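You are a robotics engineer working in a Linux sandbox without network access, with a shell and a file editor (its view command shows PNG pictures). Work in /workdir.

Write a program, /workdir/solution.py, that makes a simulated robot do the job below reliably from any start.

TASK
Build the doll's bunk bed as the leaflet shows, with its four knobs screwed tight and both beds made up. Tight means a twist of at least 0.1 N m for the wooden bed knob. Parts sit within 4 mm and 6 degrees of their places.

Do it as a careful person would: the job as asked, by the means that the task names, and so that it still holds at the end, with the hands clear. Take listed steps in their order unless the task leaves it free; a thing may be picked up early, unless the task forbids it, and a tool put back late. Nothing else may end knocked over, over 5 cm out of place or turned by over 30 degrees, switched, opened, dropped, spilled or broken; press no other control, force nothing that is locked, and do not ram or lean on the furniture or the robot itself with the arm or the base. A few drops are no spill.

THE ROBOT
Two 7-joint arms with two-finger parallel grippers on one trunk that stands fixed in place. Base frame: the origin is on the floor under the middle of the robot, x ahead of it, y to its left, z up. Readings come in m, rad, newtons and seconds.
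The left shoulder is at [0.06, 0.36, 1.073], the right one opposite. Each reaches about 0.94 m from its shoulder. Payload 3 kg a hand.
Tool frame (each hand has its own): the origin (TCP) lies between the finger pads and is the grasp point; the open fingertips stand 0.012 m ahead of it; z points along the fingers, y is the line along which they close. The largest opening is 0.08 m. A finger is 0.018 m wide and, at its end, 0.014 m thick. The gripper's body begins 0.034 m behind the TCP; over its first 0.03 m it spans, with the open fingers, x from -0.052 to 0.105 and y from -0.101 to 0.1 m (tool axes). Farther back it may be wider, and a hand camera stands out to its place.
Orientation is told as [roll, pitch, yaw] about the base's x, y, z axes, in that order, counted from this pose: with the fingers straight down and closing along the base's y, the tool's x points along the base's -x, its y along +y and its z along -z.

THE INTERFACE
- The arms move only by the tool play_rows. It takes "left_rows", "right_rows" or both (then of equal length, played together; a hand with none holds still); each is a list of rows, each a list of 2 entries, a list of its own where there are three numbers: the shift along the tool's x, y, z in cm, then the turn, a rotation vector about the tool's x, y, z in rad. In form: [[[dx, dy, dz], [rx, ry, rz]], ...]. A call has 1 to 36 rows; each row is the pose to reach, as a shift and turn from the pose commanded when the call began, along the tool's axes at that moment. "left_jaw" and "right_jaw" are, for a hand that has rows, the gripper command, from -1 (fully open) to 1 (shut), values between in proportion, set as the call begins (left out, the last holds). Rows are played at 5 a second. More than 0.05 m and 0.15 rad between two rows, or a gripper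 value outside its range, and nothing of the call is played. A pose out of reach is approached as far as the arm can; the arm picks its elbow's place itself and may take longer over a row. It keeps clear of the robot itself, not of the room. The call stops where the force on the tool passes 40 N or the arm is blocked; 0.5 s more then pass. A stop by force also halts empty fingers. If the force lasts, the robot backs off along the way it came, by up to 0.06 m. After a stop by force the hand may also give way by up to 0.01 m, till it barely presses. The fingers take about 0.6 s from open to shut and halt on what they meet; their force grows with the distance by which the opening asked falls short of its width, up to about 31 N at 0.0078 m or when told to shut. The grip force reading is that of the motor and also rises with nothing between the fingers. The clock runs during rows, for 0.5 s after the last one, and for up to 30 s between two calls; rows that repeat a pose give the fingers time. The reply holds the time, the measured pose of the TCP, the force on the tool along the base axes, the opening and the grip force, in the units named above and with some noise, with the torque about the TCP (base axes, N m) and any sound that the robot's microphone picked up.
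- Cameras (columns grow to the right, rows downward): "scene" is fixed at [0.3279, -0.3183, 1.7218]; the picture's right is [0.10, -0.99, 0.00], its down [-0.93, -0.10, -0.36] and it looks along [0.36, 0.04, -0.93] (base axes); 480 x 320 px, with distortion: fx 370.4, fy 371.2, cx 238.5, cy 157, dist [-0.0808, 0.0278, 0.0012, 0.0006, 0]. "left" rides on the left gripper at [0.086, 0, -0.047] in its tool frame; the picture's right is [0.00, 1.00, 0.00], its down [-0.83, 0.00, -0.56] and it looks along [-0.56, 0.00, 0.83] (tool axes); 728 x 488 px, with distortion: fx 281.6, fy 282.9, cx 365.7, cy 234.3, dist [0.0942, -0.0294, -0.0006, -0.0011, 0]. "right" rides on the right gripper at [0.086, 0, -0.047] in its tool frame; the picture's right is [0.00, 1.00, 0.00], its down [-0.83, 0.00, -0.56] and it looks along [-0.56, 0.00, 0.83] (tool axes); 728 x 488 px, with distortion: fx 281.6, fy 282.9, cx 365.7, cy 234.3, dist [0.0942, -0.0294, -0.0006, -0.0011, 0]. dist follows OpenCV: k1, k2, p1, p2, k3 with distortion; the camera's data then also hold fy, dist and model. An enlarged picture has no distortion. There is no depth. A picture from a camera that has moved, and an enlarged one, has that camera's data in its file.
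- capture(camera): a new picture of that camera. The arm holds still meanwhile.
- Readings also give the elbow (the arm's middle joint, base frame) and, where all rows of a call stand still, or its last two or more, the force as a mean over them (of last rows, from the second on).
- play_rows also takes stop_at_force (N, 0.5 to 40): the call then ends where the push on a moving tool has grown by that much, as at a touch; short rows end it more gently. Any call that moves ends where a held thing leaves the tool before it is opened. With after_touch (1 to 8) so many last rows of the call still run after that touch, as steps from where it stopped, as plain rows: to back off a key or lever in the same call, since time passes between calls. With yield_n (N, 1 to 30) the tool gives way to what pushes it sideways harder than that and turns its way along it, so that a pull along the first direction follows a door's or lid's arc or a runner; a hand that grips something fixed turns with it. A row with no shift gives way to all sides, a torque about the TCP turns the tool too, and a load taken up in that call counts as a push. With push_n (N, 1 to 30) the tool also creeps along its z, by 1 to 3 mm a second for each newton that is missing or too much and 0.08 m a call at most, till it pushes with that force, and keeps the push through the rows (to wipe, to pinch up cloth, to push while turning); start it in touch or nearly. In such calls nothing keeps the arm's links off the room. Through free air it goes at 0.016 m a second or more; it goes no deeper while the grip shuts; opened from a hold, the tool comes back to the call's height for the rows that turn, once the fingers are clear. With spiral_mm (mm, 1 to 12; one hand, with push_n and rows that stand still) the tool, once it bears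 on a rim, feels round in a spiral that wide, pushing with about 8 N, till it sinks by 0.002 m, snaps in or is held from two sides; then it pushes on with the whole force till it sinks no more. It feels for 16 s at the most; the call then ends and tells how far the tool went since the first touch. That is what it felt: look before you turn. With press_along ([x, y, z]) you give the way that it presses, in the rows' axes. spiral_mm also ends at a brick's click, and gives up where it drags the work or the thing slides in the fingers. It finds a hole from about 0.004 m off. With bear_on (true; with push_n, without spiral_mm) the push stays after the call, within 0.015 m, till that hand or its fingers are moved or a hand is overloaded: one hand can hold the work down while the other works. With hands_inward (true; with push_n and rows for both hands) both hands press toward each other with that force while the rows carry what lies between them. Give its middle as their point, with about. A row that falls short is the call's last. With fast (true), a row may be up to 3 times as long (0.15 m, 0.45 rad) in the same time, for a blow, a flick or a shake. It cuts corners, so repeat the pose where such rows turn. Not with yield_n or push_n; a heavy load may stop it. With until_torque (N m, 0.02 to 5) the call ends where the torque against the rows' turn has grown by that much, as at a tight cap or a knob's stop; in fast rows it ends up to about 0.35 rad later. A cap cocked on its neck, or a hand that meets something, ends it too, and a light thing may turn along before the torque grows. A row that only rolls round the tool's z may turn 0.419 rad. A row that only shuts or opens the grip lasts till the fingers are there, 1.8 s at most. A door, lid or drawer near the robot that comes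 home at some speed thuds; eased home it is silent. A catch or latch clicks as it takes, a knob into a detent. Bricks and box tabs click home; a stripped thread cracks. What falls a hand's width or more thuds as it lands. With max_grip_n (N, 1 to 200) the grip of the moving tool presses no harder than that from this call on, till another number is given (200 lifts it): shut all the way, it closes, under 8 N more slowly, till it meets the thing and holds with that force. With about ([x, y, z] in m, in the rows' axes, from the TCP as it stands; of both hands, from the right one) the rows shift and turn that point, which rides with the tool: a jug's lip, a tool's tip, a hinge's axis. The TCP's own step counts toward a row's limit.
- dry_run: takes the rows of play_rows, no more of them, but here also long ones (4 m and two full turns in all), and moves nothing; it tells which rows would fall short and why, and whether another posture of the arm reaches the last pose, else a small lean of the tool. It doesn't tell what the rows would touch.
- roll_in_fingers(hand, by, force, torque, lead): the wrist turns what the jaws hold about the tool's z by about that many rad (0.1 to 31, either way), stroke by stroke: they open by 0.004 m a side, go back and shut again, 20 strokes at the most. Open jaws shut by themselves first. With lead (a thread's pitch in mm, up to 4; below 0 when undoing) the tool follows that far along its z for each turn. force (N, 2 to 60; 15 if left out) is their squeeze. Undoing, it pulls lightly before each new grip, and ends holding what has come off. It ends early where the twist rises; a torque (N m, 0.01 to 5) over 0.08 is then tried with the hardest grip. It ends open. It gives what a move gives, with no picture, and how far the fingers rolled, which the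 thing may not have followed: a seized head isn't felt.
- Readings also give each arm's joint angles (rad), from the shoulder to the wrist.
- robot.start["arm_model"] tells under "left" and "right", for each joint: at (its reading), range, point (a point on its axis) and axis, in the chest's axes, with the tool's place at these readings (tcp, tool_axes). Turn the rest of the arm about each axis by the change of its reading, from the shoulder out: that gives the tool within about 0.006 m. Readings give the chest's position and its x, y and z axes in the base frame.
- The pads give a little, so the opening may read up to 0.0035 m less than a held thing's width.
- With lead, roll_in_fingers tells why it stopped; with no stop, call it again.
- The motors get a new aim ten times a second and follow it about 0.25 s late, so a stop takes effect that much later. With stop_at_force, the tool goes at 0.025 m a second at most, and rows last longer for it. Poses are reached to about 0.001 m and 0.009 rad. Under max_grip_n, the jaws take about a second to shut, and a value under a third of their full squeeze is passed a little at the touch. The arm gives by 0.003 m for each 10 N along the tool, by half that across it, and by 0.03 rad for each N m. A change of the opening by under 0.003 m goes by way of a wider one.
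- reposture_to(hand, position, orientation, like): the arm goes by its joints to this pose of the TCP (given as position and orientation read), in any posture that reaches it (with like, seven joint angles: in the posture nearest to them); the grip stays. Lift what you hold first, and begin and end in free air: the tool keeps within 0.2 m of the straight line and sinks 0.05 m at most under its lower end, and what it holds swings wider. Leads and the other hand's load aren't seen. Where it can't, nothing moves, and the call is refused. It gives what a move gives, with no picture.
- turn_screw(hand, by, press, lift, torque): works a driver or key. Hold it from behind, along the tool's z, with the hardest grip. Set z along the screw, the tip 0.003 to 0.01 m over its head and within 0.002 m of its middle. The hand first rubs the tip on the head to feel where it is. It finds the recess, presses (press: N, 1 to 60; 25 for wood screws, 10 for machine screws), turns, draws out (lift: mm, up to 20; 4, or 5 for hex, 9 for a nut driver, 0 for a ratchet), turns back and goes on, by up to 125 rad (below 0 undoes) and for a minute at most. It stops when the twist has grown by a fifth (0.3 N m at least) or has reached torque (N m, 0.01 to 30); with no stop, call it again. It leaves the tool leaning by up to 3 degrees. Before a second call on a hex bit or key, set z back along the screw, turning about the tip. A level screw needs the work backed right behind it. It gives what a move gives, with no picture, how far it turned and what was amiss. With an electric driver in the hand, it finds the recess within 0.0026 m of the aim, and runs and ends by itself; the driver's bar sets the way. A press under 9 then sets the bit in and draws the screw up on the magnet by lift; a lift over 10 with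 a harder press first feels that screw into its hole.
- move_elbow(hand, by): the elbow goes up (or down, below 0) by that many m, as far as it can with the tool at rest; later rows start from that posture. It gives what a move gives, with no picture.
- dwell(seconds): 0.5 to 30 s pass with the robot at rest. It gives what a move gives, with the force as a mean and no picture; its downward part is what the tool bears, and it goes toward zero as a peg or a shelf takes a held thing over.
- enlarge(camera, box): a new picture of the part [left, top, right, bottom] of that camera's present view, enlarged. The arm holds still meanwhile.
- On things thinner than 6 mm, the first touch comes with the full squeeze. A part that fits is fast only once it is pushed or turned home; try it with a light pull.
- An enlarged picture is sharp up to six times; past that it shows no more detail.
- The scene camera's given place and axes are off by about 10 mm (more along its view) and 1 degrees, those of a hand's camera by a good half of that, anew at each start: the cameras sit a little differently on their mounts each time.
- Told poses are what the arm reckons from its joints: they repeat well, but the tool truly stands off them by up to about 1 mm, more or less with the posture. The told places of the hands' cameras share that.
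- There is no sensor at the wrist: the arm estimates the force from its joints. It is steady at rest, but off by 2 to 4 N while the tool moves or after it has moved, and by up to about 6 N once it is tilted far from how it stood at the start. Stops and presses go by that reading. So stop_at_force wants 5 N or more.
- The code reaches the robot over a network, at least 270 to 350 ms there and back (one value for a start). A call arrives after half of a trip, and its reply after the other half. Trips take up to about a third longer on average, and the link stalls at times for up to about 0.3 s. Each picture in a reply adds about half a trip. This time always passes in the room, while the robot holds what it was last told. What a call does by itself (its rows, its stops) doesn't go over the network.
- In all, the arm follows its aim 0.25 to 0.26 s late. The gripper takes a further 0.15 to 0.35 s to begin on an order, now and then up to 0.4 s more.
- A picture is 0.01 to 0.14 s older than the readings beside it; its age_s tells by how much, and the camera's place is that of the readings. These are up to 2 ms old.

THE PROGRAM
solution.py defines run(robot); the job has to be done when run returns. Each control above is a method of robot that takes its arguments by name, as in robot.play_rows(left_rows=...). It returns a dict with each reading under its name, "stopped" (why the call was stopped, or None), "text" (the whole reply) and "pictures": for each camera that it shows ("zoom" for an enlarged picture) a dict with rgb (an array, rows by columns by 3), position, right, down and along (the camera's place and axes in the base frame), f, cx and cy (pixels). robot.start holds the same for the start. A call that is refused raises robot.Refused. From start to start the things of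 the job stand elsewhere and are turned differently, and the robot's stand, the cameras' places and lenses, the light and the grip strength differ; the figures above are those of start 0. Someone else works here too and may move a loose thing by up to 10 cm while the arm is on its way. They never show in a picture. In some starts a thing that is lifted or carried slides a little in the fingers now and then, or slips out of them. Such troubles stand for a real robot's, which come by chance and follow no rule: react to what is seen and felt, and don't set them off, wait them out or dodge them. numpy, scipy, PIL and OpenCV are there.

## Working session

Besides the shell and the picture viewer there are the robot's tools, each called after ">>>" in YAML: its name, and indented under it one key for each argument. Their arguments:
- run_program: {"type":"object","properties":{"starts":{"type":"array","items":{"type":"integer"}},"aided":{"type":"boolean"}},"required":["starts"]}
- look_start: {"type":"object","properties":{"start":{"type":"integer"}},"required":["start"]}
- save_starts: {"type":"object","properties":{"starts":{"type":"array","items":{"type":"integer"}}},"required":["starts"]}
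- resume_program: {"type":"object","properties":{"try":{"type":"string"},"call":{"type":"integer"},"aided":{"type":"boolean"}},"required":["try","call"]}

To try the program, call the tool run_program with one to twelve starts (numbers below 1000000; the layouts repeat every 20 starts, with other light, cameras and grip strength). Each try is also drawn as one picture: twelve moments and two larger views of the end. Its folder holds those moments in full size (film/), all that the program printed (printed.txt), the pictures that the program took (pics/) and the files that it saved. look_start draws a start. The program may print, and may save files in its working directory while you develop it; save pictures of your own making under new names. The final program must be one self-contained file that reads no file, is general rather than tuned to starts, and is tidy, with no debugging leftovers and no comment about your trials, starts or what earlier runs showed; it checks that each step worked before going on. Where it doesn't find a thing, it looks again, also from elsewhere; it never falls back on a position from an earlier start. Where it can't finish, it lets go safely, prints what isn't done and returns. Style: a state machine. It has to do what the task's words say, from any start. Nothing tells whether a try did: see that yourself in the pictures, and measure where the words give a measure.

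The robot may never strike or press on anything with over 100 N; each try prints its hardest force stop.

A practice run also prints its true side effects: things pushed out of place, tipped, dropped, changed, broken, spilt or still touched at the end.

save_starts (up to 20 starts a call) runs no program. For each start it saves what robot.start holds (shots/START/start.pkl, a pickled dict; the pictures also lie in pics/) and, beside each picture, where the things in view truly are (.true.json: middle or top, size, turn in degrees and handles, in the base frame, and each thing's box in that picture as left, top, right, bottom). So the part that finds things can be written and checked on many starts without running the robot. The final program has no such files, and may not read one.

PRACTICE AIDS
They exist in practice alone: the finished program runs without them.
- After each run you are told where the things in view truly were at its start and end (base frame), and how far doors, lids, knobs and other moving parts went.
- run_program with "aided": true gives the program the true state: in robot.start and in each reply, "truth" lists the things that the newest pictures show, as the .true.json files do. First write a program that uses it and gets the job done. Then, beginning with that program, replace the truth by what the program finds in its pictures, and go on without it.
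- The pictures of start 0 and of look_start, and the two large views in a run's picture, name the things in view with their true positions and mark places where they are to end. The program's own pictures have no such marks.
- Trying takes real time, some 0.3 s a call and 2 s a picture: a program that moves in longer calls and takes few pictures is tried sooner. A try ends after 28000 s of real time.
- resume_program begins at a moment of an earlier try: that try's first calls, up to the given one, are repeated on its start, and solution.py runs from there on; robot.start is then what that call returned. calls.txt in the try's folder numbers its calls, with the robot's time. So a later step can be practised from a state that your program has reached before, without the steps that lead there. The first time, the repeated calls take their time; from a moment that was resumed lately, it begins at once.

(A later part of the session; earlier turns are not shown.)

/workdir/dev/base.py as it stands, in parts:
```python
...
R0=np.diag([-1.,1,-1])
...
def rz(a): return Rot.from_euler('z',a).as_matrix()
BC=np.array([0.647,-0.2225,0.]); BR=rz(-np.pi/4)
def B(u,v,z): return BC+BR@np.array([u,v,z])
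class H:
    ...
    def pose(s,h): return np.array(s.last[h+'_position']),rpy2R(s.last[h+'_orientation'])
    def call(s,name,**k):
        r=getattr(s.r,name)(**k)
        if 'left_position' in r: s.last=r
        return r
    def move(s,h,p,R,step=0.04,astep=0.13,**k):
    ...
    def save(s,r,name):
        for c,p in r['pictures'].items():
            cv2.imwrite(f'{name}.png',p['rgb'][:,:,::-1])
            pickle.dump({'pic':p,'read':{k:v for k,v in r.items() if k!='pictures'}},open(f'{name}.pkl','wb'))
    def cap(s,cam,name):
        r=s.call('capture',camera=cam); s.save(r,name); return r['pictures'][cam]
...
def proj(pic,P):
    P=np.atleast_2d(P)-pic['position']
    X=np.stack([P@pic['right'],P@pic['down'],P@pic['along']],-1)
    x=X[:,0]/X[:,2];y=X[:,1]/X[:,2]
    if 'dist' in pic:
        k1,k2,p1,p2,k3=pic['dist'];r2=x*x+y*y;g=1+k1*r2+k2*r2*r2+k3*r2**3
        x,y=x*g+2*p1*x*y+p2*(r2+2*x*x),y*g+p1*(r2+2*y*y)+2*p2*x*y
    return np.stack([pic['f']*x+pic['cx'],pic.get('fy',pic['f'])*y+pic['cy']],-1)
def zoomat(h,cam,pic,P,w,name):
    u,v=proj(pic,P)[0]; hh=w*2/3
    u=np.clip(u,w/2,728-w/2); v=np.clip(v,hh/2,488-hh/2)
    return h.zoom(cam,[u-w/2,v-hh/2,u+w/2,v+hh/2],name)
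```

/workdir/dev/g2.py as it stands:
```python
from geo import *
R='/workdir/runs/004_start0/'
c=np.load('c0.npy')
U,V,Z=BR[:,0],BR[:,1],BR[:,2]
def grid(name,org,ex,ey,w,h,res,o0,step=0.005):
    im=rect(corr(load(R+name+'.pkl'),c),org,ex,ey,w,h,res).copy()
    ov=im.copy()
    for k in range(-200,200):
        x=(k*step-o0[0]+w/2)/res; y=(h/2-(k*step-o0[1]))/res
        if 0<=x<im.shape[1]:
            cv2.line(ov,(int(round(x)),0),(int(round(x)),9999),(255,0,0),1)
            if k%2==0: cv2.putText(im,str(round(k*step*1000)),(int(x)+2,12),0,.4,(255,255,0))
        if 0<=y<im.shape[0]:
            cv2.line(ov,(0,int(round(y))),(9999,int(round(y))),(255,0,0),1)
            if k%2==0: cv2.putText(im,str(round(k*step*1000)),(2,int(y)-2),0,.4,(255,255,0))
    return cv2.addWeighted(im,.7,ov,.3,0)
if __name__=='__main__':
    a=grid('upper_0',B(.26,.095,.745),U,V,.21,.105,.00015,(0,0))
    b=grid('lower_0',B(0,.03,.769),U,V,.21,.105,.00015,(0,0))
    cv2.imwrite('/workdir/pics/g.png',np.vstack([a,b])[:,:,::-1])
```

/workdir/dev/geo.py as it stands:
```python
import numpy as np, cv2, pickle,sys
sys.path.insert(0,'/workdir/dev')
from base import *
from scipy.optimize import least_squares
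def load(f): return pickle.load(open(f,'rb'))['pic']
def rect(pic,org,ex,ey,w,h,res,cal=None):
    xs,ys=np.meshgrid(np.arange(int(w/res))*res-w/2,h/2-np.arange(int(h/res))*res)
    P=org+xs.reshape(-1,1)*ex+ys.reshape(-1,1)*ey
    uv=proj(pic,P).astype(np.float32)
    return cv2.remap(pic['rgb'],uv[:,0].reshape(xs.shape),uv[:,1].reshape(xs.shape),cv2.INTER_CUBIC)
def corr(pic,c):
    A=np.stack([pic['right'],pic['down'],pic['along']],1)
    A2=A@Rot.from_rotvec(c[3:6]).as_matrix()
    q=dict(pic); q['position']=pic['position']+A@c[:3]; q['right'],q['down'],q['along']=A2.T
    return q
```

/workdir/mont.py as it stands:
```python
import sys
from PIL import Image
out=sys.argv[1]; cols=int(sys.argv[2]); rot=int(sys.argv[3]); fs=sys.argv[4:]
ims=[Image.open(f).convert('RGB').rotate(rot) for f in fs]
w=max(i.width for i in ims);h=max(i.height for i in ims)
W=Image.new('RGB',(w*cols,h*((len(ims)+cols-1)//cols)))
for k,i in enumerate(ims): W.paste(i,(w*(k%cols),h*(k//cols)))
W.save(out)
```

View /workdir/pics/g.png

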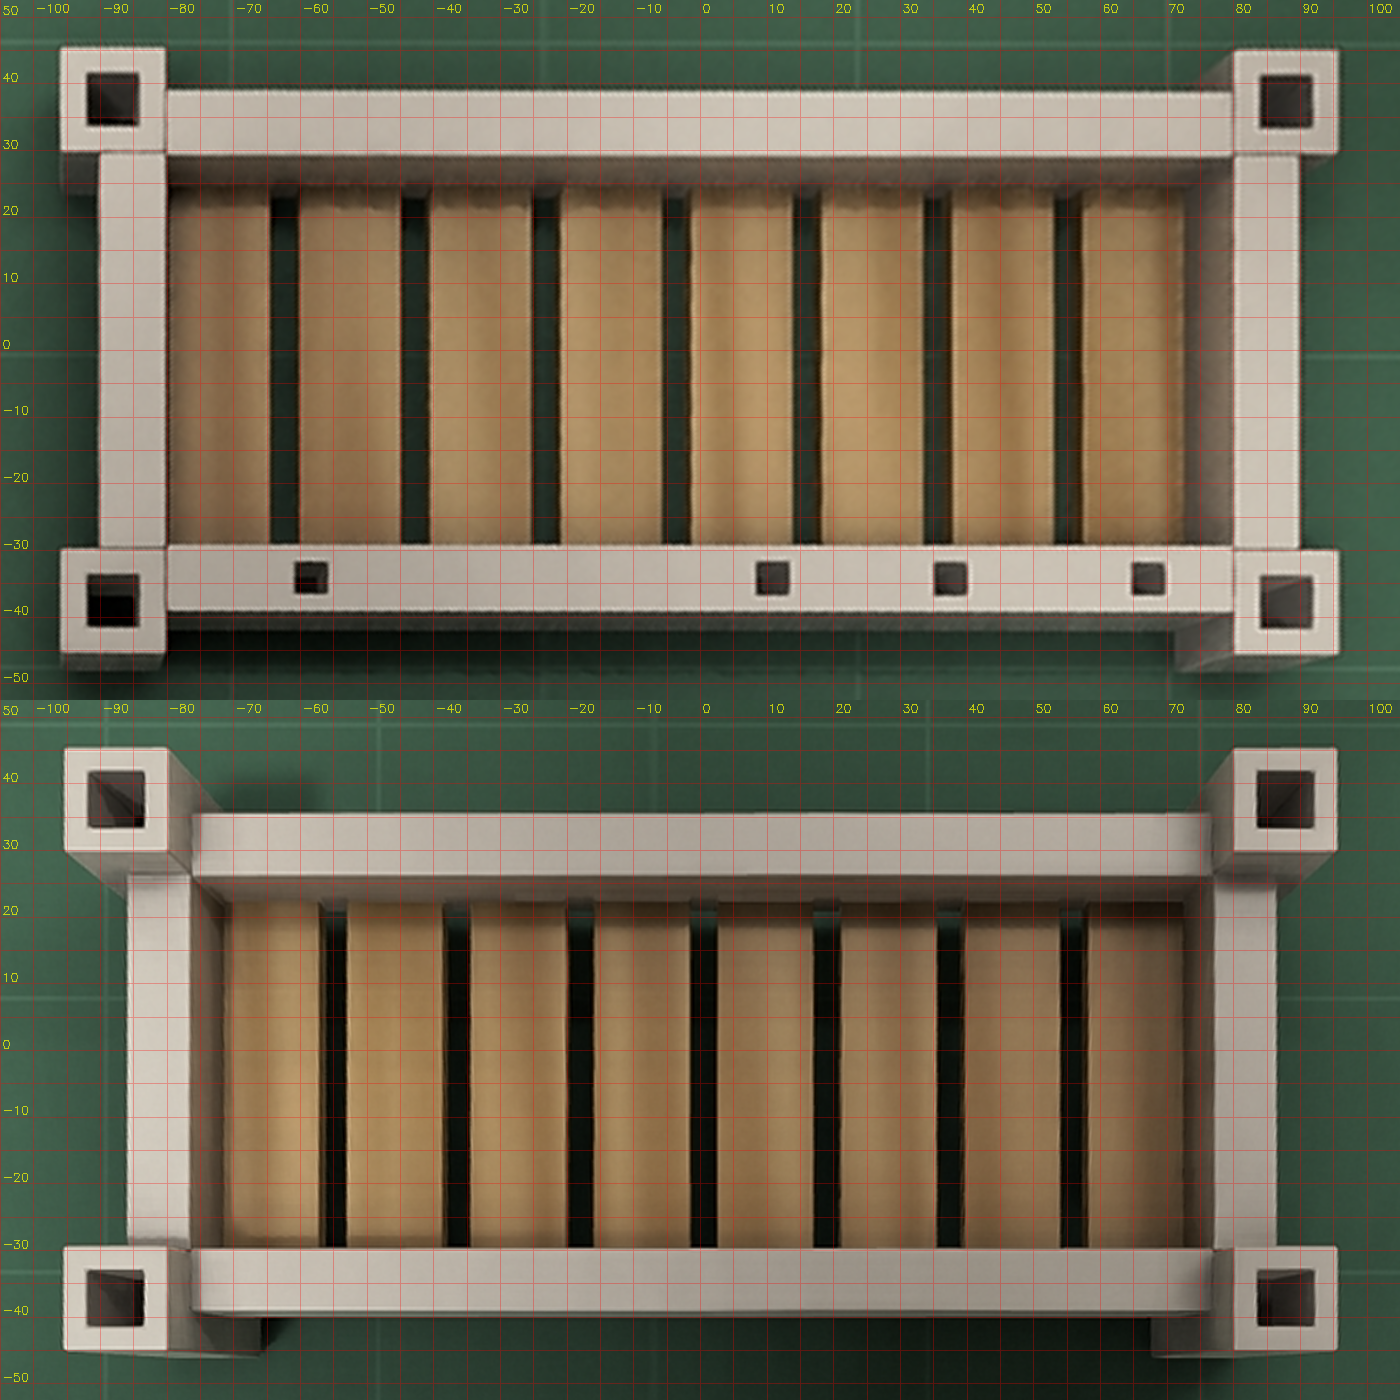

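```bash
cd /workdir/dev; cat > g3.py <<'E'
from geo import *
R='/workdir/runs/004_start0/'
def centroid(pic,uv,rad):
    g=cv2.cvtColor(pic['rgb'],cv2.COLOR_RGB2GRAY).astype(float)
    x,y=int(uv[0]),int(uv[1]); 
    lo=g[y-2:y+3,x-2:x+3].mean(); hi=np.percentile(g[max(y-rad,0):y+rad,max(x-rad,0):x+rad],90)
    m=(g<0.35*lo+0.65*hi).astype(np.uint8); n,l,st,c=cv2.connectedComponentsWithStats(m,connectivity=4)
    return c[l[y,x]],st[l[y,x],4]
f=lambda x,y:(727-x,484-y)
obs=[]
for name,pts,o,z in [('lower_0',[(97,140),(615,138),(70,365),(640,363)],(0,.03),.769),('lowers_0',[(118,164),(592,160),(45,324),(660,322)],(0,.03),.769),('upper_0',[(173,297),(443,112),(263,425),(545,206)],(.26,.095),.745)]:
    pic=load(R+name+'.pkl')
    for (x,y),(su,sv) in zip(pts,[(-1,1),(1,1),(-1,-1),(1,-1)]):
        c,a=centroid(pic,f(x,y),25)
        obs.append((pic,c,B(o[0]+su*.089,o[1]+sv*.038,z)))
def res(c): return np.concatenate([proj(corr(p,c),P)[0]-uv for p,uv,P in obs])
r=least_squares(res,np.zeros(6),x_scale=1e-3); print(r.x,res(r.x))
np.save('/workdir/dev/c0.npy',r.x)
import importlib,g2
from g2 import grid,U,V,Z
a=grid('lowers_0',B(0,.03-.04,.749),U,Z,.21,.05,.00015,(0,.02))
b=grid('rail_0',B(-.175,-.08-.0035,.749),U,Z,.105,.05,.00015,(0,.02))
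b2=grid('leaf_0',B(-.175,-.08-.0035,.749),U,Z,.105,.05,.00015,(0,.02))*0
c=grid('ladder_0',B(-.31+.018,-.085,.729+.07),V,Z,.0525,.15,.00015,(0,.07))
d=grid('ladder_0',B(-.31,-.085-.008,.729+.07),U,Z,.0525,.15,.00015,(0,.07))
e=grid('posts_0',B(-.22,.115-.007,.729+.07),U,Z,.0525,.15,.00015,(0,.07))
g=grid('posts_0',B(-.22,.115,.729+.07),BR@np.array([np.cos(.26),np.sin(.26),0]),Z,.0525,.15,.00015,(0,.07))
cv2.imwrite('/workdir/pics/g.png',np.vstack([a[:,:1398],np.hstack([b,b2])[:,:1398]])[:,:,::-1])
cv2.imwrite('/workdir/pics/g2.png',np.hstack([c,d,e,g])[:,:,::-1])
E
python3 g3.py
```

```text
[-0.0056  0.0039  0.0048 -0.      0.0123  0.0053] [ 0.3054 -0.4224  0.064   0.1757  0.2181 -0.4128 -0.1995 -0.6436 -0.6598  0.1896 -0.0805  0.1541 -0.5528  0.723   0.2713  0.2102  0.3234 -0.1873  0.2025  0.4127  0.4883 -0.4554 -0.1839  0.3454]
```

View /workdir/pics/g.png

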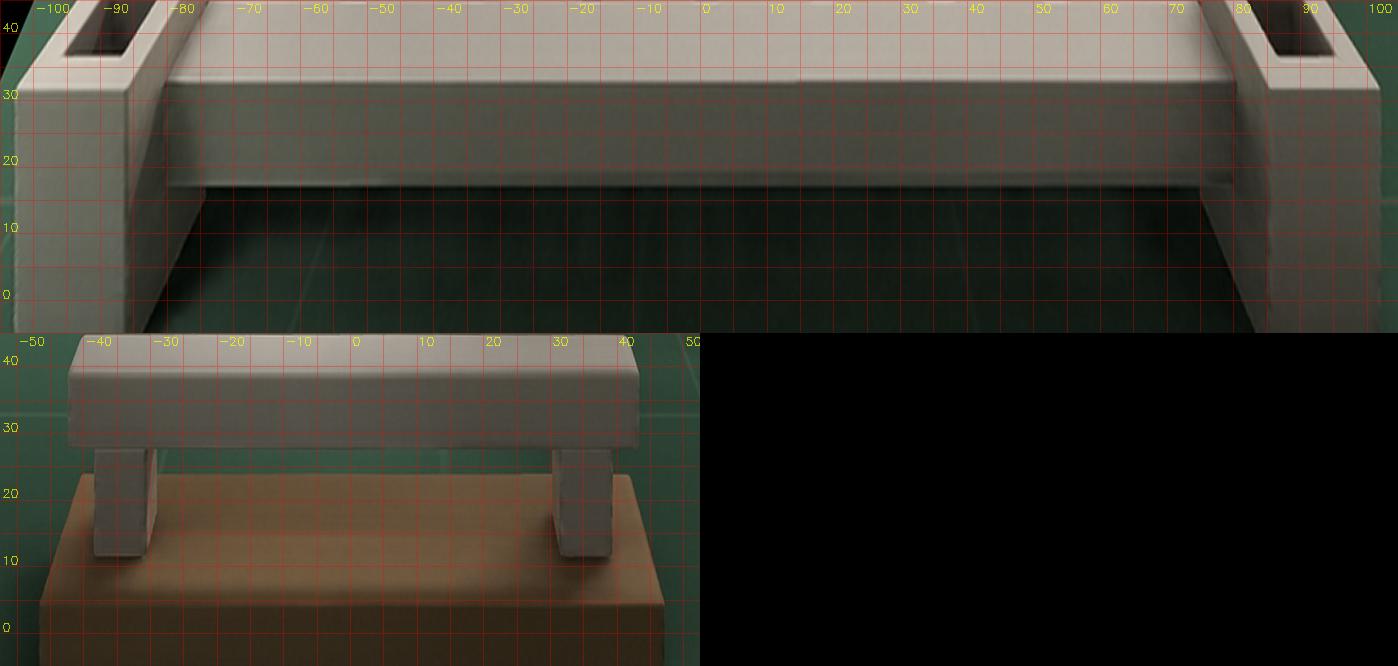

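View /workdir/pics/g2.png

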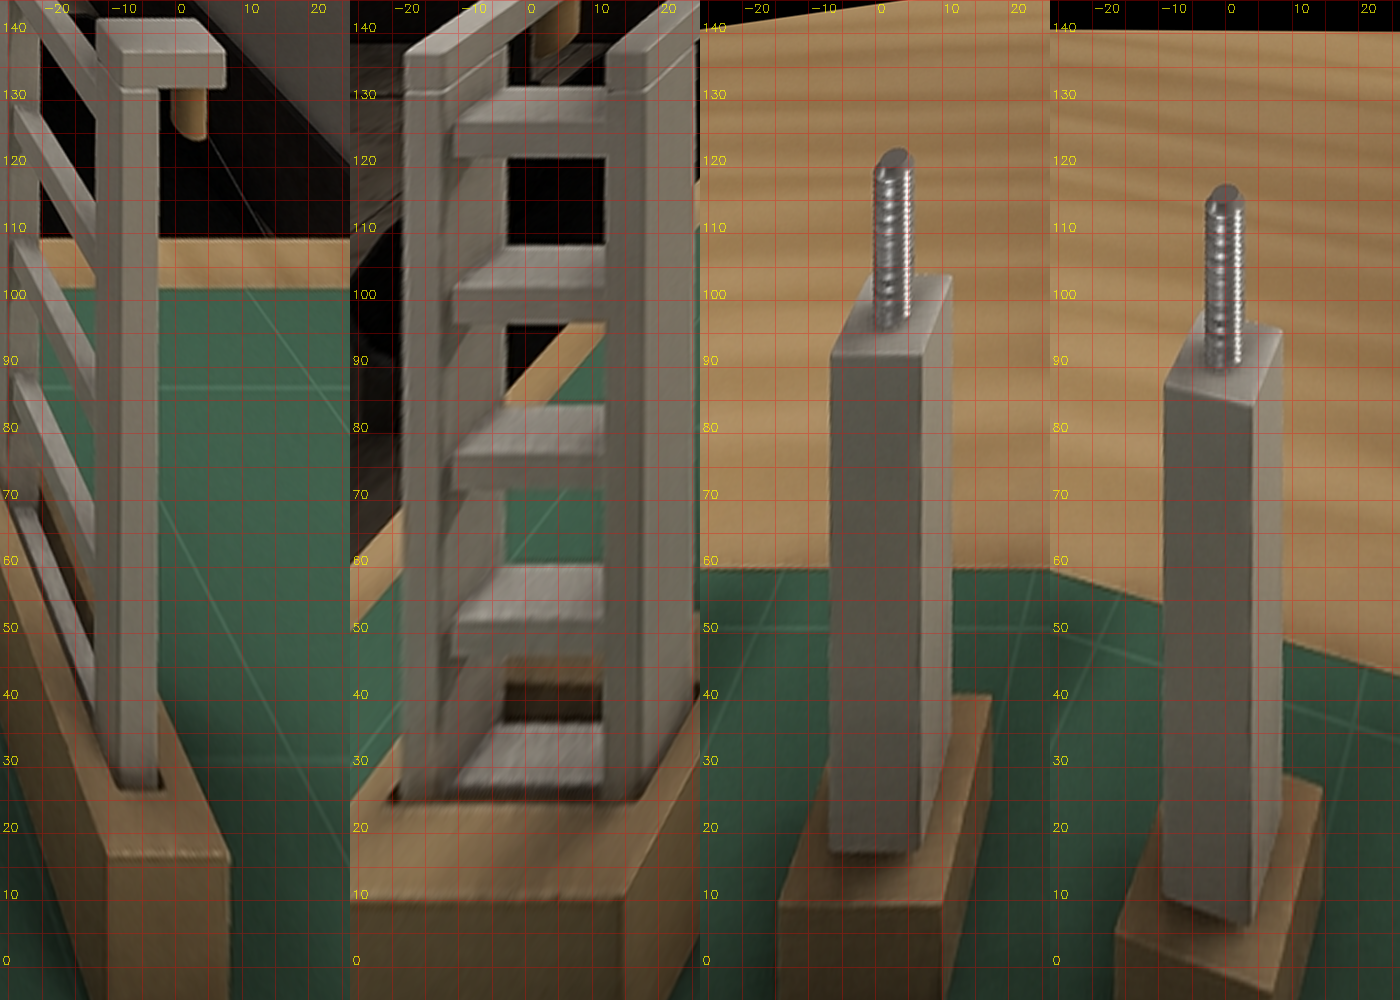

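```bash
cd /workdir; cat >> dev/base.py <<'E'
Z0=0.729
def TR(yaw,tilt=0.):
    """yaw in board frame (deg): 90 = camera on -v side, 0 = camera on -u side; tilt>0 raises the camera side"""
    return BR@rz(np.radians(yaw))@Rot.from_euler('y',np.radians(tilt)).as_matrix()@R0
def jaw(w): return float(np.clip(1-w/0.04,-1,1))
def inb(p): return (BR.T@(np.array(p)-BC)-[0,0,Z0])*1000
def P(u,v,z): return B(u/1000,v/1000,Z0+z/1000)
class A(H):
    def rep(s,tag,r=None):
        r=r or s.last
        p,R=s.pose('right')
        print(tag,'t',r['t'],'p',inb(p).round(2),'F',r['right_ft_force'],'T',r['right_torque'],'w',r['right_gripper_width'],r['right_finger_force'],'stop',r['stopped'],'|',[l for l in r['text'].split('\n') if not l.startswith(('left_','right_','chest','t:','right joints'))])
    def go(s,p,R,step=0.04,astep=0.13,hold=0,**k):
        h='right'
        p0,Ra=s.pose(h)
        d=Ra.T@(np.array(p)-p0); w=Rot.from_matrix(Ra.T@R).as_rotvec()
        n=int(max(1,np.ceil(np.linalg.norm(d)/step),np.ceil(np.linalg.norm(w)/astep)))
        rows=[[list(d*100*(i+1)/n),list(w*(i+1)/n)] for i in range(n)]
        rows+=[rows[-1]]*hold
        r=s.call('play_rows',**{h+'_rows':rows[:36]},**k)
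        if r['stopped']: s.rep('STOP')
        if n>36 and not r['stopped']: return s.go(p,R,step,astep,**k)
        return r
    def fine(s,p,R,n=3,**k):
        s.go(p,R,**k)
        for i in range(n+1):
            p1,R1=s.pose('right'); e=(p1-p)*1000; w=Rot.from_matrix(R1@R.T).as_rotvec()*1000
            print('   fine',i,e.round(2),w.round(1))
            if i==n or np.linalg.norm(e)<0.25 and np.linalg.norm(w)<3: break
            s.go(p,R)
    def grip(s,w,**k):
        return s.call('play_rows',right_rows=[[[0,0,0],[0,0,0]]],right_jaw=jaw(w),**k)
    def up(s,z,**k):
        p,R=s.pose('right'); return s.go([p[0],p[1],Z0+z/1000],R,**k)
    def shot(s,name,Pt=None,w=None):
        pic=s.cap('right',name)
        if Pt is not None: zoomat(s,'right',pic,Pt,w,name+'z')
E
cat > dev/e3.py <<'E'
def run(robot):
    h=A(robot)
    h.move('left',[0.35,0.45,1.1],R0)
    R=TR(0)
    h.go(P(225,-15,150),R); h.fine(P(225,-15,45),R); h.shot('m0')
    h.go(P(225,-15,22+12-11),R); h.grip(0,max_grip_n=10); h.rep('grip')
    h.up(110); h.rep('lift'); h.shot('m1')
    h.go(P(0,30,110),R); h.fine(P(0,30,65),R); h.shot('m2')
    h.go(P(0,30,21+23+3),R,step=0.005); h.rep('down'); h.shot('m3')
    h.grip(0.068); h.rep('open'); h.up(150); h.shot('m4',P(0,30,30),400)
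    h.go(P(100,30,150),TR(90));R=TR(180,24); h.go(P(250,-15,120),R)
    h.fine(P(351.5,-15,45),R); h.shot('p0')
    h.go(P(351.5,-15,17),R); h.rep('at'); h.grip(0,max_grip_n=6); h.rep('grip'); h.up(90); h.shot('p1')
    h.go(P(-58,30,110),R); h.fine(P(-58,30,43+17+10),R); h.go(P(-58,30,43+17+1),R); h.rep('put'); h.shot('p2')
    h.grip(0.06); h.up(200); h.shot('p3',P(0,30,30),400)
    R=TR(90); h.go(P(-100,60,200),R,right_jaw=jaw(0.034))
    h.fine(P(-160.3,115.3,135),R); h.shot('q0',P(-160,115,60),300)
    h.go(P(-160.3,115.3,88),R); h.rep('at'); h.grip(0,max_grip_n=200); h.rep('grip'); h.shot('q1',P(-160,115,60),300)
    h.up(130,step=0.005); h.rep('lift'); h.up(170); h.shot('q2',P(-160,115,130),300)
    h.fine(P(-89,68,88+38+4),R); h.shot('q3',P(-89,68,42),130);h.rep('over')
    h.go(P(-89,68,88+22-2),R,step=0.002,stop_at_force=8); h.rep('in'); h.shot('q4',P(-89,68,42),130)
E
cat dev/base.py dev/e3.py > solution.py
```

```text
(no output)
```

>>> run_program:
  starts: [0]

```text
start 0: the program ran to its end; ended at 93 s after 69 calls; force stops 0; side effects: db post4 is still touched; picture: runs/005_start0/film.png
truly, at the start (base frame, m): upper bunk frame middle [0.898, -0.339, 0.737], turned -45.0 degrees; bed post middle [0.488, 0.099, 0.788], turned -45.0 degrees; bed post middle [0.53, 0.057, 0.788], turned -45.0 degrees; bed post middle [0.573, 0.014, 0.788], turned -45.0 degrees; bed post middle [0.615, -0.028, 0.788], turned -45.0 degrees; doll mattress middle [0.795, -0.392, 0.74], turned -45.0 degrees; blue doll pillow middle [0.885, -0.482, 0.737], turned -45.0 degrees; doll mattress middle [0.728, -0.46, 0.74], turned -45.0 degrees; purple doll pillow middle [0.818, -0.549, 0.737], turned -45.0 degrees; guard rail middle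 [0.467, -0.156, 0.749], turned -45.0 degrees; bunk ladder middle [0.368, -0.064, 0.798], turned -45.0 degrees; wooden bed knob middle [0.438, 0.049, 0.739], turned -45.0 degrees; wooden bed knob middle [0.481, 0.007, 0.739], turned -45.0 degrees; wooden bed knob middle [0.523, -0.035, 0.739], turned -45.0 degrees; wooden bed knob middle [0.566, -0.078, 0.739], turned -45.0 degrees; green project board middle [0.647, -0.223, 0.738], turned -45.0 degrees
truly, at the end (base frame, m): upper bunk frame middle [0.898, -0.339, 0.737], turned -45.0 degrees; bed post middle [0.488, 0.099, 0.788], turned -45.0 degrees; bed post middle [0.53, 0.057, 0.788], turned -45.0 degrees; bed post middle [0.573, 0.014, 0.788], turned -45.0 degrees; bed post middle [0.633, -0.111, 0.811], turned -45.0 degrees; doll mattress middle [0.667, -0.201, 0.761], turned -45.0 degrees; blue doll pillow middle [0.628, -0.161, 0.78], turned -45.0 degrees; doll mattress middle [0.728, -0.46, 0.74], turned -45.0 degrees; purple doll pillow middle [0.818, -0.549, 0.737], turned -45.0 degrees; guard rail middle [0.467, -0.156, 0.749], turned -45.0 degrees; bunk ladder middle [0.368, -0.064, 0.798], turned -45.0 degrees; wooden bed knob middle [0.438, 0.049, 0.739], turned -45.0 degrees; wooden bed knob middle [0.481, 0.007, 0.739], turned -45.0 degrees; wooden bed knob middle [0.523, -0.035, 0.739], turned -45.0 degrees; wooden bed knob middle [0.566, -0.078, 0.739], turned -45.0 degrees; lower bunk frame middle [0.668, -0.201, 0.749], turned -45.0 degrees
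0.2] T [-0.06, -0.04, 0.1] w 0.0556 8.6 stop None | []
open t 28.6 p [-0.71 29.56 47.7 ] F [-0.8, 0.6, 0.0] T [-0.08, -0.07, 0.13] w 0.0676 0.1 stop None | []
   fine 0 [-0.24 -0.95 -0.9 ] [ -2.8  -0.2 -11. ]
   fine 1 [-0.04  0.75 -0.1 ] [-4.9 -2.3  4. ]
   fine 2 [-0.04 -0.75  0.3 ] [3.7 8.9 3.2]
   fine 3 [-0.14 -0.25  0.1 ] [ 4.6 -1.9 -5.2]
at t 44.8 p [351.36 -14.64  16.9 ] F [-1.1, 1.1, 0.1] T [-0.1, -0.04, 0.23] w 0.0676 0.0 stop None | []
grip t 48.5 p [351.36 -14.5   17.2 ] F [-0.8, 0.8, 0.3] T [-0.1, -0.01, 0.04] w 0.0439 6.5 stop None | []
   fine 0 [-0.4   0.47  0.  ] [6.7 1.6 5.4]
   fine 1 [ 0.2  -0.03 -0.2 ] [-2.5 -7.6 -5.6]
   fine 2 [0.3  0.17 0.1 ] [4.  1.5 6.6]
   fine 3 [-0.3  -0.43  0.1 ] [-5.5 -0.3 -3.8]
put t 59.3 p [-58.19  29.91  61.  ] F [-0.8, -0.5, 0.8] T [0.03, 0.14, 0.22] w 0.0439 6.0 stop None | []
   fine 0 [ 0.22 -0.78  0.8 ] [-5.  -2.1 -2.4]
   fine 1 [-0.38  1.12 -0.1 ] [3.5 3.5 5.6]
   fine 2 [ 0.12 -1.18 -0.1 ] [ 2.8  2.8 -3.4]
   fine 3 [-0.18  0.82 -0.4 ] [-2.1 -2.1  1.6]
at t 74.6 p [-160.44  115.75   87.9 ] F [0.4, 0.6, 0.6] T [0.0, 0.08, 0.07] w 0.0349 0.1 stop None | []
grip t 76.2 p [-160.02  115.05   88.2 ] F [0.6, 0.9, 0.2] T [-0.07, 0.11, 0.06] w 0.0134 30.7 stop None | []
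lift t 80.0 p [-160.09  115.26  129.4 ] F [-0.1, -0.1, 0.1] T [0.01, -0.02, -0.18] w 0.0134 31.6 stop None | []
   fine 0 [-0.25  0.18  1.  ] [ 1.4 -1.4  0.6]
   fine 1 [-0.75  0.68 -0.5 ] [ 1.4 -1.4  1.6]
   fine 2 [ 0.65 -0.42  0.8 ] [ 1.4 -1.4  1.6]
   fine 3 [-0.45 -0.42 -0.3 ] [ 0.   7.1 -7.4]
over t 87.2 p [-89.02  67.39 129.7 ] F [-0.8, 1.4, 0.7] T [-0.06, -0.01, 0.1] w 0.0134 31.2 stop None | []
STOP t 91.6 p [-89.24  68.87 111.3 ] F [0.2, 1.3, 1.2] T [-0.09, 0.03, 0.12] w 0.0134 31.2 stop stopped in row 11 (right hand): the force on the tool changed by as much as was asked; the commanded pose now lies on the row's line, as far along as the tool got | ["stopped in row 11 (right hand): the force on the tool changed by as much as was asked; the commanded pose now lies on the row's line, as far along as the tool got"]
in t 91.6 p [-89.24  68.87 111.3 ] F [0.2, 1.3, 1.2] T [-0.09, 0.03, 0.12] w 0.0134 31.2 stop stopped in row 11 (right hand): the force on the tool changed by as much as was asked; the commanded pose now lies on the row's line, as far along as the tool got | ["stopped in row 11 (right hand): the force on the tool changed by as much as was asked; the commanded pose now lies on the row's line, as far along as the tool got"]
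```

```bash
cd /workdir; R=runs/005_start0; head -20 $R/printed.txt; python3 mont.py pics/m1.png 2 180 $R/m2.png $R/p1.png $R/q1.png $R/q3.png $R/q3z.png $R/q4z.png
```

```text
move left err [-0.0012 -0.0008 -0.0009] [-0.005  0.002 -0.002] q [0.143, -0.885, -0.372, 2.704, -0.291, 1.302, -0.021]
   fine 0 [-0.29  0.21 -0.9 ] [-2.1 -2.1  2.4]
   fine 1 [-0.19  0.11  0.7 ] [ 6.4 -3.5  0.4]
   fine 2 [ 0.31  1.01 -0.5 ] [-3.5  3.5  1.4]
   fine 3 [ 0.51 -0.69  0.6 ] [-3.5  3.5  0.4]
grip t 15.3 p [224.93 -15.49  22.8 ] F [-0.6, 1.6, 0.2] T [-0.22, 0.01, 0.03] w 0.0556 8.0 stop None | []
lift t 16.9 p [224.79 -14.92 110.5 ] F [0.1, 0.7, 0.9] T [-0.14, -0.05, 0.03] w 0.0556 8.0 stop None | []
   fine 0 [ 0.09  0.49 -0.5 ] [6.4 6.4 1.4]
   fine 1 [-0.01 -0.01 -0.5 ] [-1.4 -4.2  1.4]
   fine 2 [ 0.19 -0.01  0.6 ] [-1.4 -4.2  1.4]
   fine 3 [ 0.29 -0.01 -0.5 ] [-2.8  5.7  1.4]
down t 26.6 p [-0.28 29.56 47.6 ] F [-1.0, 0.6, 0.2] T [-0.06, -0.04, 0.1] w 0.0556 8.6 stop None | []
open t 28.6 p [-0.71 29.56 47.7 ] F [-0.8, 0.6, 0.0] T [-0.08, -0.07, 0.13] w 0.0676 0.1 stop None | []
   fine 0 [-0.24 -0.95 -0.9 ] [ -2.8  -0.2 -11. ]
   fine 1 [-0.04  0.75 -0.1 ] [-4.9 -2.3  4. ]
   fine 2 [-0.04 -0.75  0.3 ] [3.7 8.9 3.2]
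   fine 3 [-0.14 -0.25  0.1 ] [ 4.6 -1.9 -5.2]
at t 44.8 p [351.36 -14.64  16.9 ] F [-1.1, 1.1, 0.1] T [-0.1, -0.04, 0.23] w 0.0676 0.0 stop None | []
grip t 48.5 p [351.36 -14.5   17.2 ] F [-0.8, 0.8, 0.3] T [-0.1, -0.01, 0.04] w 0.0439 6.5 stop None | []
   fine 0 [-0.4   0.47  0.  ] [6.7 1.6 5.4]
```

View /workdir/pics/m1.png

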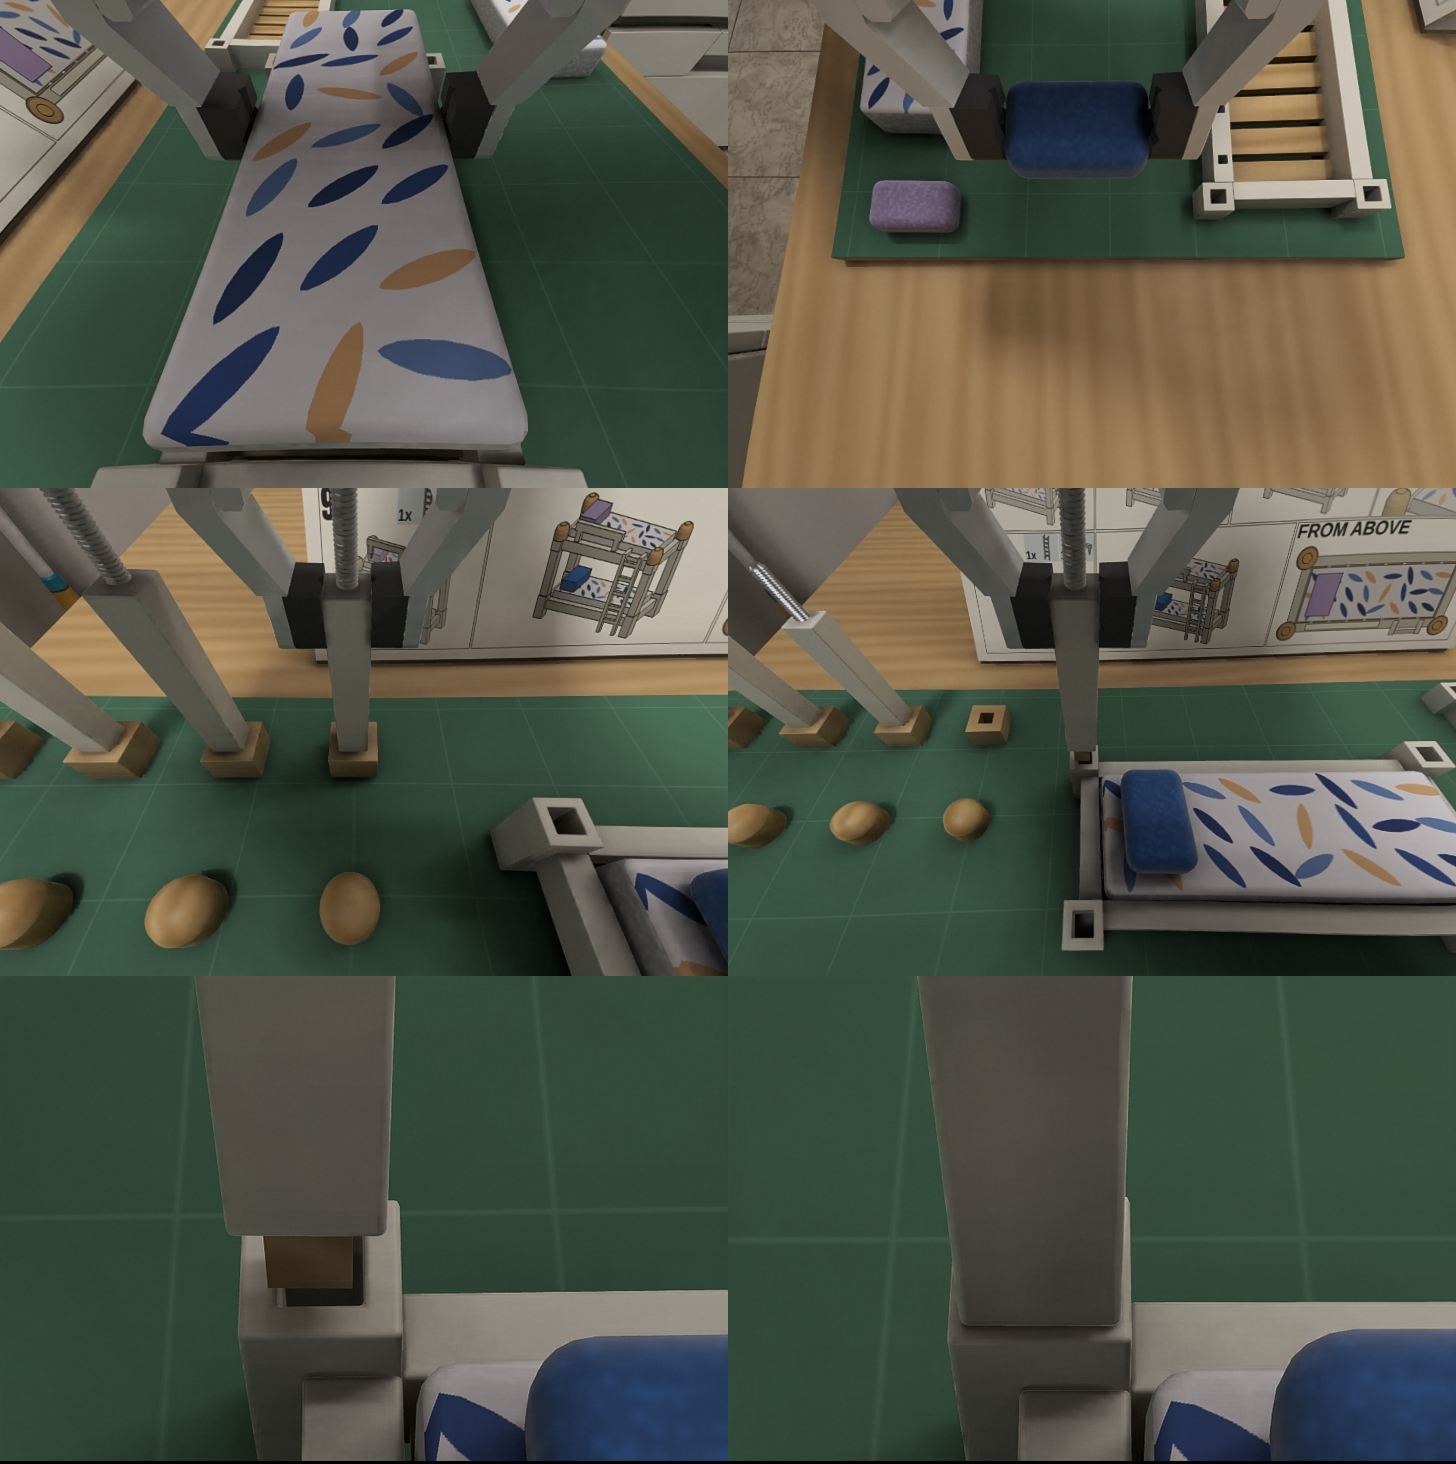

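```bash
cd /workdir; tail -3 runs/005_start0/calls.txt; cat > dev/e4.py <<'E'
def run(robot):
    h=A(robot)
    R=TR(90)
    h.grip(0.034); h.up(190)
    def show(tag):
        p,Rm=h.pose('right'); print(tag,inb(p).round(2),(Rot.from_matrix(Rm@R.T).as_rotvec()*1000).round(1),h.last['right_joint angles'])
    show('a')
    for i in range(2): h.call('dwell',seconds=0.5); show('dwell')
    for i in range(3): h.call('play_rows',right_rows=[[[0,0,0],[0,0,0]]]); show('zero')
    for i in range(6): h.call('play_rows',right_rows=[[[0,0.03,0],[0,0,0]]]); show('y+.3')
    for i in range(6): h.call('play_rows',right_rows=[[[0,-0.03,0],[0,0,0]]]*3); show('y-.3 x3')
    for i in range(4): h.call('play_rows',right_rows=[[[0,0,0.2],[0,0,0]]]); show('z+2')
    for i in range(4): h.call('play_rows',right_rows=[[[0,0,-0.2],[0,0,0]]]*3); show('z-2')
    for (u,tu,tv,du,dv) in [(-220.3,89,68,1.5,0),(-280.3,89,-8,0,2),(-340.3,-89,-8,0,0)]:
        h.go(P(u,115.3,190),R); h.go(P(u,115.3,135),R); h.go(P(u,115.3,88),R); h.grip(0); h.up(130,step=0.01); h.up(240)
        h.go(P(tu,tv,240),R); h.go(P(tu+du,tv+dv,88+38+4),R); h.shot(f'q{tu}{tv}',P(tu,tv,42),130);h.rep('over')
        r=h.go(P(tu+du,tv+dv,88+22-2),R,step=0.004,stop_at_force=8)
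        if inb(h.pose('right')[0])[2]>114:
            h.call('play_rows',right_rows=[[[0,0,0],[0,0,0]]]*3,push_n=10,spiral_mm=3); h.rep('spiral')
        h.shot(f'r{tu}{tv}',P(tu,tv,42),130)
        h.grip(0.034); h.up(190)
E
cat dev/base.py dev/e4.py > solution.py
```

```text
67 91.6 s play_rows
68 92.0 s capture
69 92.5 s enlarge
```

>>> resume_program:
  try: "005_start0"
  call: 69

```text
start 0: the program ran to its end; ended at 212 s after 75 calls; force stops 0; side effects: none; picture: runs/006_start0/film.png
truly, at the start (base frame, m): upper bunk frame middle [0.898, -0.339, 0.737], turned -45.0 degrees; bed post middle [0.488, 0.099, 0.788], turned -45.0 degrees; bed post middle [0.53, 0.057, 0.788], turned -45.0 degrees; bed post middle [0.573, 0.014, 0.788], turned -45.0 degrees; bed post middle [0.615, -0.028, 0.788], turned -45.0 degrees; doll mattress middle [0.795, -0.392, 0.74], turned -45.0 degrees; blue doll pillow middle [0.885, -0.482, 0.737], turned -45.0 degrees; doll mattress middle [0.728, -0.46, 0.74], turned -45.0 degrees; purple doll pillow middle [0.818, -0.549, 0.737], turned -45.0 degrees; guard rail middle [0.467, -0.156, 0.749], turned -45.0 degrees; bunk ladder middle [0.368, -0.064, 0.798], turned -45.0 degrees; wooden bed knob middle [0.438, 0.049, 0.739], turned -45.0 degrees; wooden bed knob middle [0.481, 0.007, 0.739], turned -45.0 degrees; wooden bed knob middle [0.523, -0.035, 0.739], turned -45.0 degrees; wooden bed knob middle [0.566, -0.078, 0.739], turned -45.0 degrees; green project board middle [0.647, -0.223, 0.738], turned -45.0 degrees
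truly, at the end (base frame, m): upper bunk frame middle [0.898, -0.339, 0.737], turned -45.0 degrees; bed post middle [0.578, -0.169, 0.811], turned -45.0 degrees; bed post middle [0.705, -0.294, 0.811], turned -44.0 degrees; bed post middle [0.758, -0.239, 0.811], turned -44.0 degrees; bed post middle [0.631, -0.115, 0.811], turned -44.0 degrees; doll mattress middle [0.668, -0.204, 0.761], turned -44.0 degrees; blue doll pillow middle [0.628, -0.165, 0.78], turned -44.0 degrees; doll mattress middle [0.728, -0.46, 0.74], turned -45.0 degrees; purple doll pillow middle [0.818, -0.549, 0.737], turned -45.0 degrees; guard rail middle [0.467, -0.156, 0.749], turned -45.0 degrees; bunk ladder middle [0.368, -0.064, 0.798], turned -45.0 degrees; wooden bed knob middle [0.438, 0.049, 0.739], turned -45.0 degrees; wooden bed knob middle [0.481, 0.007, 0.739], turned -45.0 degrees; wooden bed knob middle [0.523, -0.035, 0.739], turned -45.0 degrees; wooden bed knob middle [0.566, -0.078, 0.739], turned -45.0 degrees; lower bunk frame middle [0.668, -0.204, 0.749], turned -44.0 degrees
e force on the tool changed by as much as was asked; the commanded pose now lies on the row's line, as far along as the tool got"]
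spiral t 151.7 p [ 90.86  72.05 111.  ] F [-0.4, 0.2, 0.7] T [-0.02, -0.06, 0.11] w 0.0132 31.4 stop stopped in row 3 (right hand): it sank and bears again, or is held from two sides; the commanded pose is now the measured one | ['the right tool went since the first touch: [0.003, 0.0029, -0.0153]', 'stopped in row 3 (right hand): it sank and bears again, or is held from two sides; the commanded pose is now the measured one']
over t 170.2 p [ 88.32  -6.43 129.7 ] F [-0.5, 1.2, 0.7] T [-0.09, -0.06, -0.07] w 0.0132 30.7 stop None | []
STOP t 172.9 p [ 88.25  -6.22 124.6 ] F [-2.1, 1.9, 2.0] T [-0.12, -0.16, 0.17] w 0.0134 31.4 stop stopped in row 4 (right hand): the force on the tool changed by as much as was asked; the commanded pose now lies on the row's line, as far along as the tool got | ["stopped in row 4 (right hand): the force on the tool changed by as much as was asked; the commanded pose now lies on the row's line, as far along as the tool got"]
spiral t 179.0 p [ 90.79  -5.8  109.9 ] F [-0.8, 1.1, 0.8] T [-0.11, -0.06, 0.04] w 0.0134 31.0 stop stopped in row 3 (right hand): it sank and bears again, or is held from two sides; the commanded pose is now the measured one | ['the right tool went since the first touch: [0.0015, -0.0015, -0.0147]', 'stopped in row 3 (right hand): it sank and bears again, or is held from two sides; the commanded pose is now the measured one']
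over t 199.2 p [-89.1   -7.78 130.2 ] F [-0.9, 0.4, 0.0] T [-0.01, -0.02, 0.05] w 0.0132 31.0 stop None | []
STOP t 201.9 p [-89.17  -7.99 125.2 ] F [-1.5, 0.2, 1.8] T [0.05, -0.08, 0.07] w 0.0132 30.7 stop stopped in row 4 (right hand): the force on the tool changed by as much as was asked; the commanded pose now lies on the row's line, as far along as the tool got | ["stopped in row 4 (right hand): the force on the tool changed by as much as was asked; the commanded pose now lies on the row's line, as far along as the tool got"]
spiral t 207.8 p [-86.62  -7.99 110.3 ] F [-0.9, 2.0, 0.2] T [-0.34, -0.13, 0.09] w 0.0132 30.8 stop stopped in row 3 (right hand): it sank and bears again, or is held from two sides; the commanded pose is now the measured one | ['the right tool went since the first touch: [0.0016, -0.002, -0.0149]', 'stopped in row 3 (right hand): it sank and bears again, or is held from two sides; the commanded pose is now the measured one']
```

```bash
cd /workdir; R=runs/006_start0; head -29 $R/printed.txt | cut -c1-170; python3 mont.py pics/m1.png 3 180 $R/q8968z.png $R/q89-8z.png $R/q-89-8z.png $R/r8968z.png $R/r89-8z.png $R/r-89-8z.png; python3 -c "
from PIL import Image
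i=Image.open('pics/m1.png');i.resize((i.width*6//10,i.height*6//10)).save('pics/m1.png')"
```

```text
a [-89.8   68.02 189.7 ] [ 1.4 -4.2  1.6] [0.091, 0.428, 0.344, 1.925, -0.192, 0.817, -0.25]
dwell [-89.87  68.09 189.5 ] [ 1.4 -1.4  1.6] [0.091, 0.429, 0.342, 1.923, -0.192, 0.819, -0.25]
dwell [-89.87  68.09 189.5 ] [ 1.4 -1.4  1.6] [0.091, 0.429, 0.342, 1.923, -0.192, 0.819, -0.25]
zero [-89.87  68.09 189.5 ] [ 1.4 -1.4  1.6] [0.091, 0.429, 0.342, 1.923, -0.192, 0.819, -0.25]
zero [-89.87  68.09 189.5 ] [ 1.4 -1.4  1.6] [0.091, 0.429, 0.342, 1.923, -0.192, 0.819, -0.25]
zero [-89.87  68.09 189.5 ] [ 1.4 -1.4  1.6] [0.091, 0.429, 0.342, 1.923, -0.192, 0.819, -0.25]
y+.3 [-89.87  68.09 189.5 ] [ 1.4 -1.4  1.6] [0.091, 0.429, 0.342, 1.923, -0.192, 0.819, -0.25]
y+.3 [-89.87  68.09 189.5 ] [ 1.4 -1.4  1.6] [0.091, 0.429, 0.342, 1.923, -0.192, 0.819, -0.25]
y+.3 [-89.87  68.09 189.5 ] [ 1.4 -1.4  1.6] [0.091, 0.429, 0.342, 1.923, -0.192, 0.819, -0.25]
y+.3 [-89.87  68.09 189.5 ] [ 1.4 -1.4  1.6] [0.091, 0.429, 0.342, 1.923, -0.192, 0.819, -0.25]
y+.3 [-90.86  69.08 189.6 ] [ 1.4 -1.4  1.6] [0.093, 0.429, 0.344, 1.922, -0.194, 0.819, -0.248]
y+.3 [-91.36  68.02 189.7 ] [ 0.  -2.8  1.6] [0.093, 0.428, 0.344, 1.927, -0.192, 0.817, -0.248]
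y-.3 x3 [-91.43  67.95 189.6 ] [ 1.4 -1.4  1.6] [0.093, 0.428, 0.344, 1.927, -0.192, 0.817, -0.248]
y-.3 x3 [-90.65  68.87 189.6 ] [ 1.4 -1.4  1.6] [0.093, 0.429, 0.344, 1.922, -0.194, 0.819, -0.248]
y-.3 x3 [-89.94  68.31 189.8 ] [ 1.4 -1.4  1.6] [0.091, 0.429, 0.342, 1.923, -0.192, 0.819, -0.25]
y-.3 x3 [-89.94  68.31 189.7 ] [ 1.4 -1.4  1.6] [0.091, 0.429, 0.342, 1.923, -0.192, 0.819, -0.25]
y-.3 x3 [-89.94  68.31 189.7 ] [ 1.4 -1.4  1.6] [0.091, 0.429, 0.342, 1.923, -0.192, 0.819, -0.25]
y-.3 x3 [-89.94  68.31 189.7 ] [ 1.4 -1.4  1.6] [0.091, 0.429, 0.342, 1.923, -0.192, 0.819, -0.25]
z+2 [-90.23  68.45 187.5 ] [ 1.4 -1.4  1.6] [0.093, 0.433, 0.342, 1.923, -0.194, 0.815, -0.25]
z+2 [-90.09  68.45 185.5 ] [ 1.4 -1.4  1.6] [0.093, 0.436, 0.34, 1.925, -0.195, 0.812, -0.248]
z+2 [-90.16  68.38 183.6 ] [ 1.4 -1.4  1.6] [0.093, 0.44, 0.34, 1.925, -0.197, 0.808, -0.246]
z+2 [-90.01  68.52 181.7 ] [ 1.4 -1.4  1.6] [0.094, 0.443, 0.339, 1.925, -0.199, 0.803, -0.246]
z-2 [-90.16  68.52 183.8 ] [ 1.4 -1.4  1.6] [0.093, 0.44, 0.34, 1.925, -0.197, 0.808, -0.246]
z-2 [-90.09  68.59 185.7 ] [ 1.4 -1.4  1.6] [0.093, 0.436, 0.34, 1.925, -0.195, 0.812, -0.248]
z-2 [-90.16  68.38 187.8 ] [ 1.4 -1.4  1.6] [0.093, 0.433, 0.342, 1.923, -0.194, 0.815, -0.25]
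z-2 [-90.09  68.59 189.5 ] [ 1.4 -1.4  1.6] [0.091, 0.429, 0.342, 1.923, -0.192, 0.819, -0.25]
over t 139.6 p [ 90.44  67.39 130.2 ] F [-0.1, 1.4, 0.5] T [-0.08, -0.06, -0.05] w 0.0134 31.2 stop None | []
STOP t 142.3 p [ 90.44  67.95 126.2 ] F [0.2, 1.3, 0.6] T [-0.12, 0.03, 0.09] w 0.0134 30.6 stop stopped in row 4 (right hand): the force on the tool changed by as much a
spiral t 151.7 p [ 90.86  72.05 111.  ] F [-0.4, 0.2, 0.7] T [-0.02, -0.06, 0.11] w 0.0132 31.4 stop stopped in row 3 (right hand): it sank and bears again, or is held fr
```

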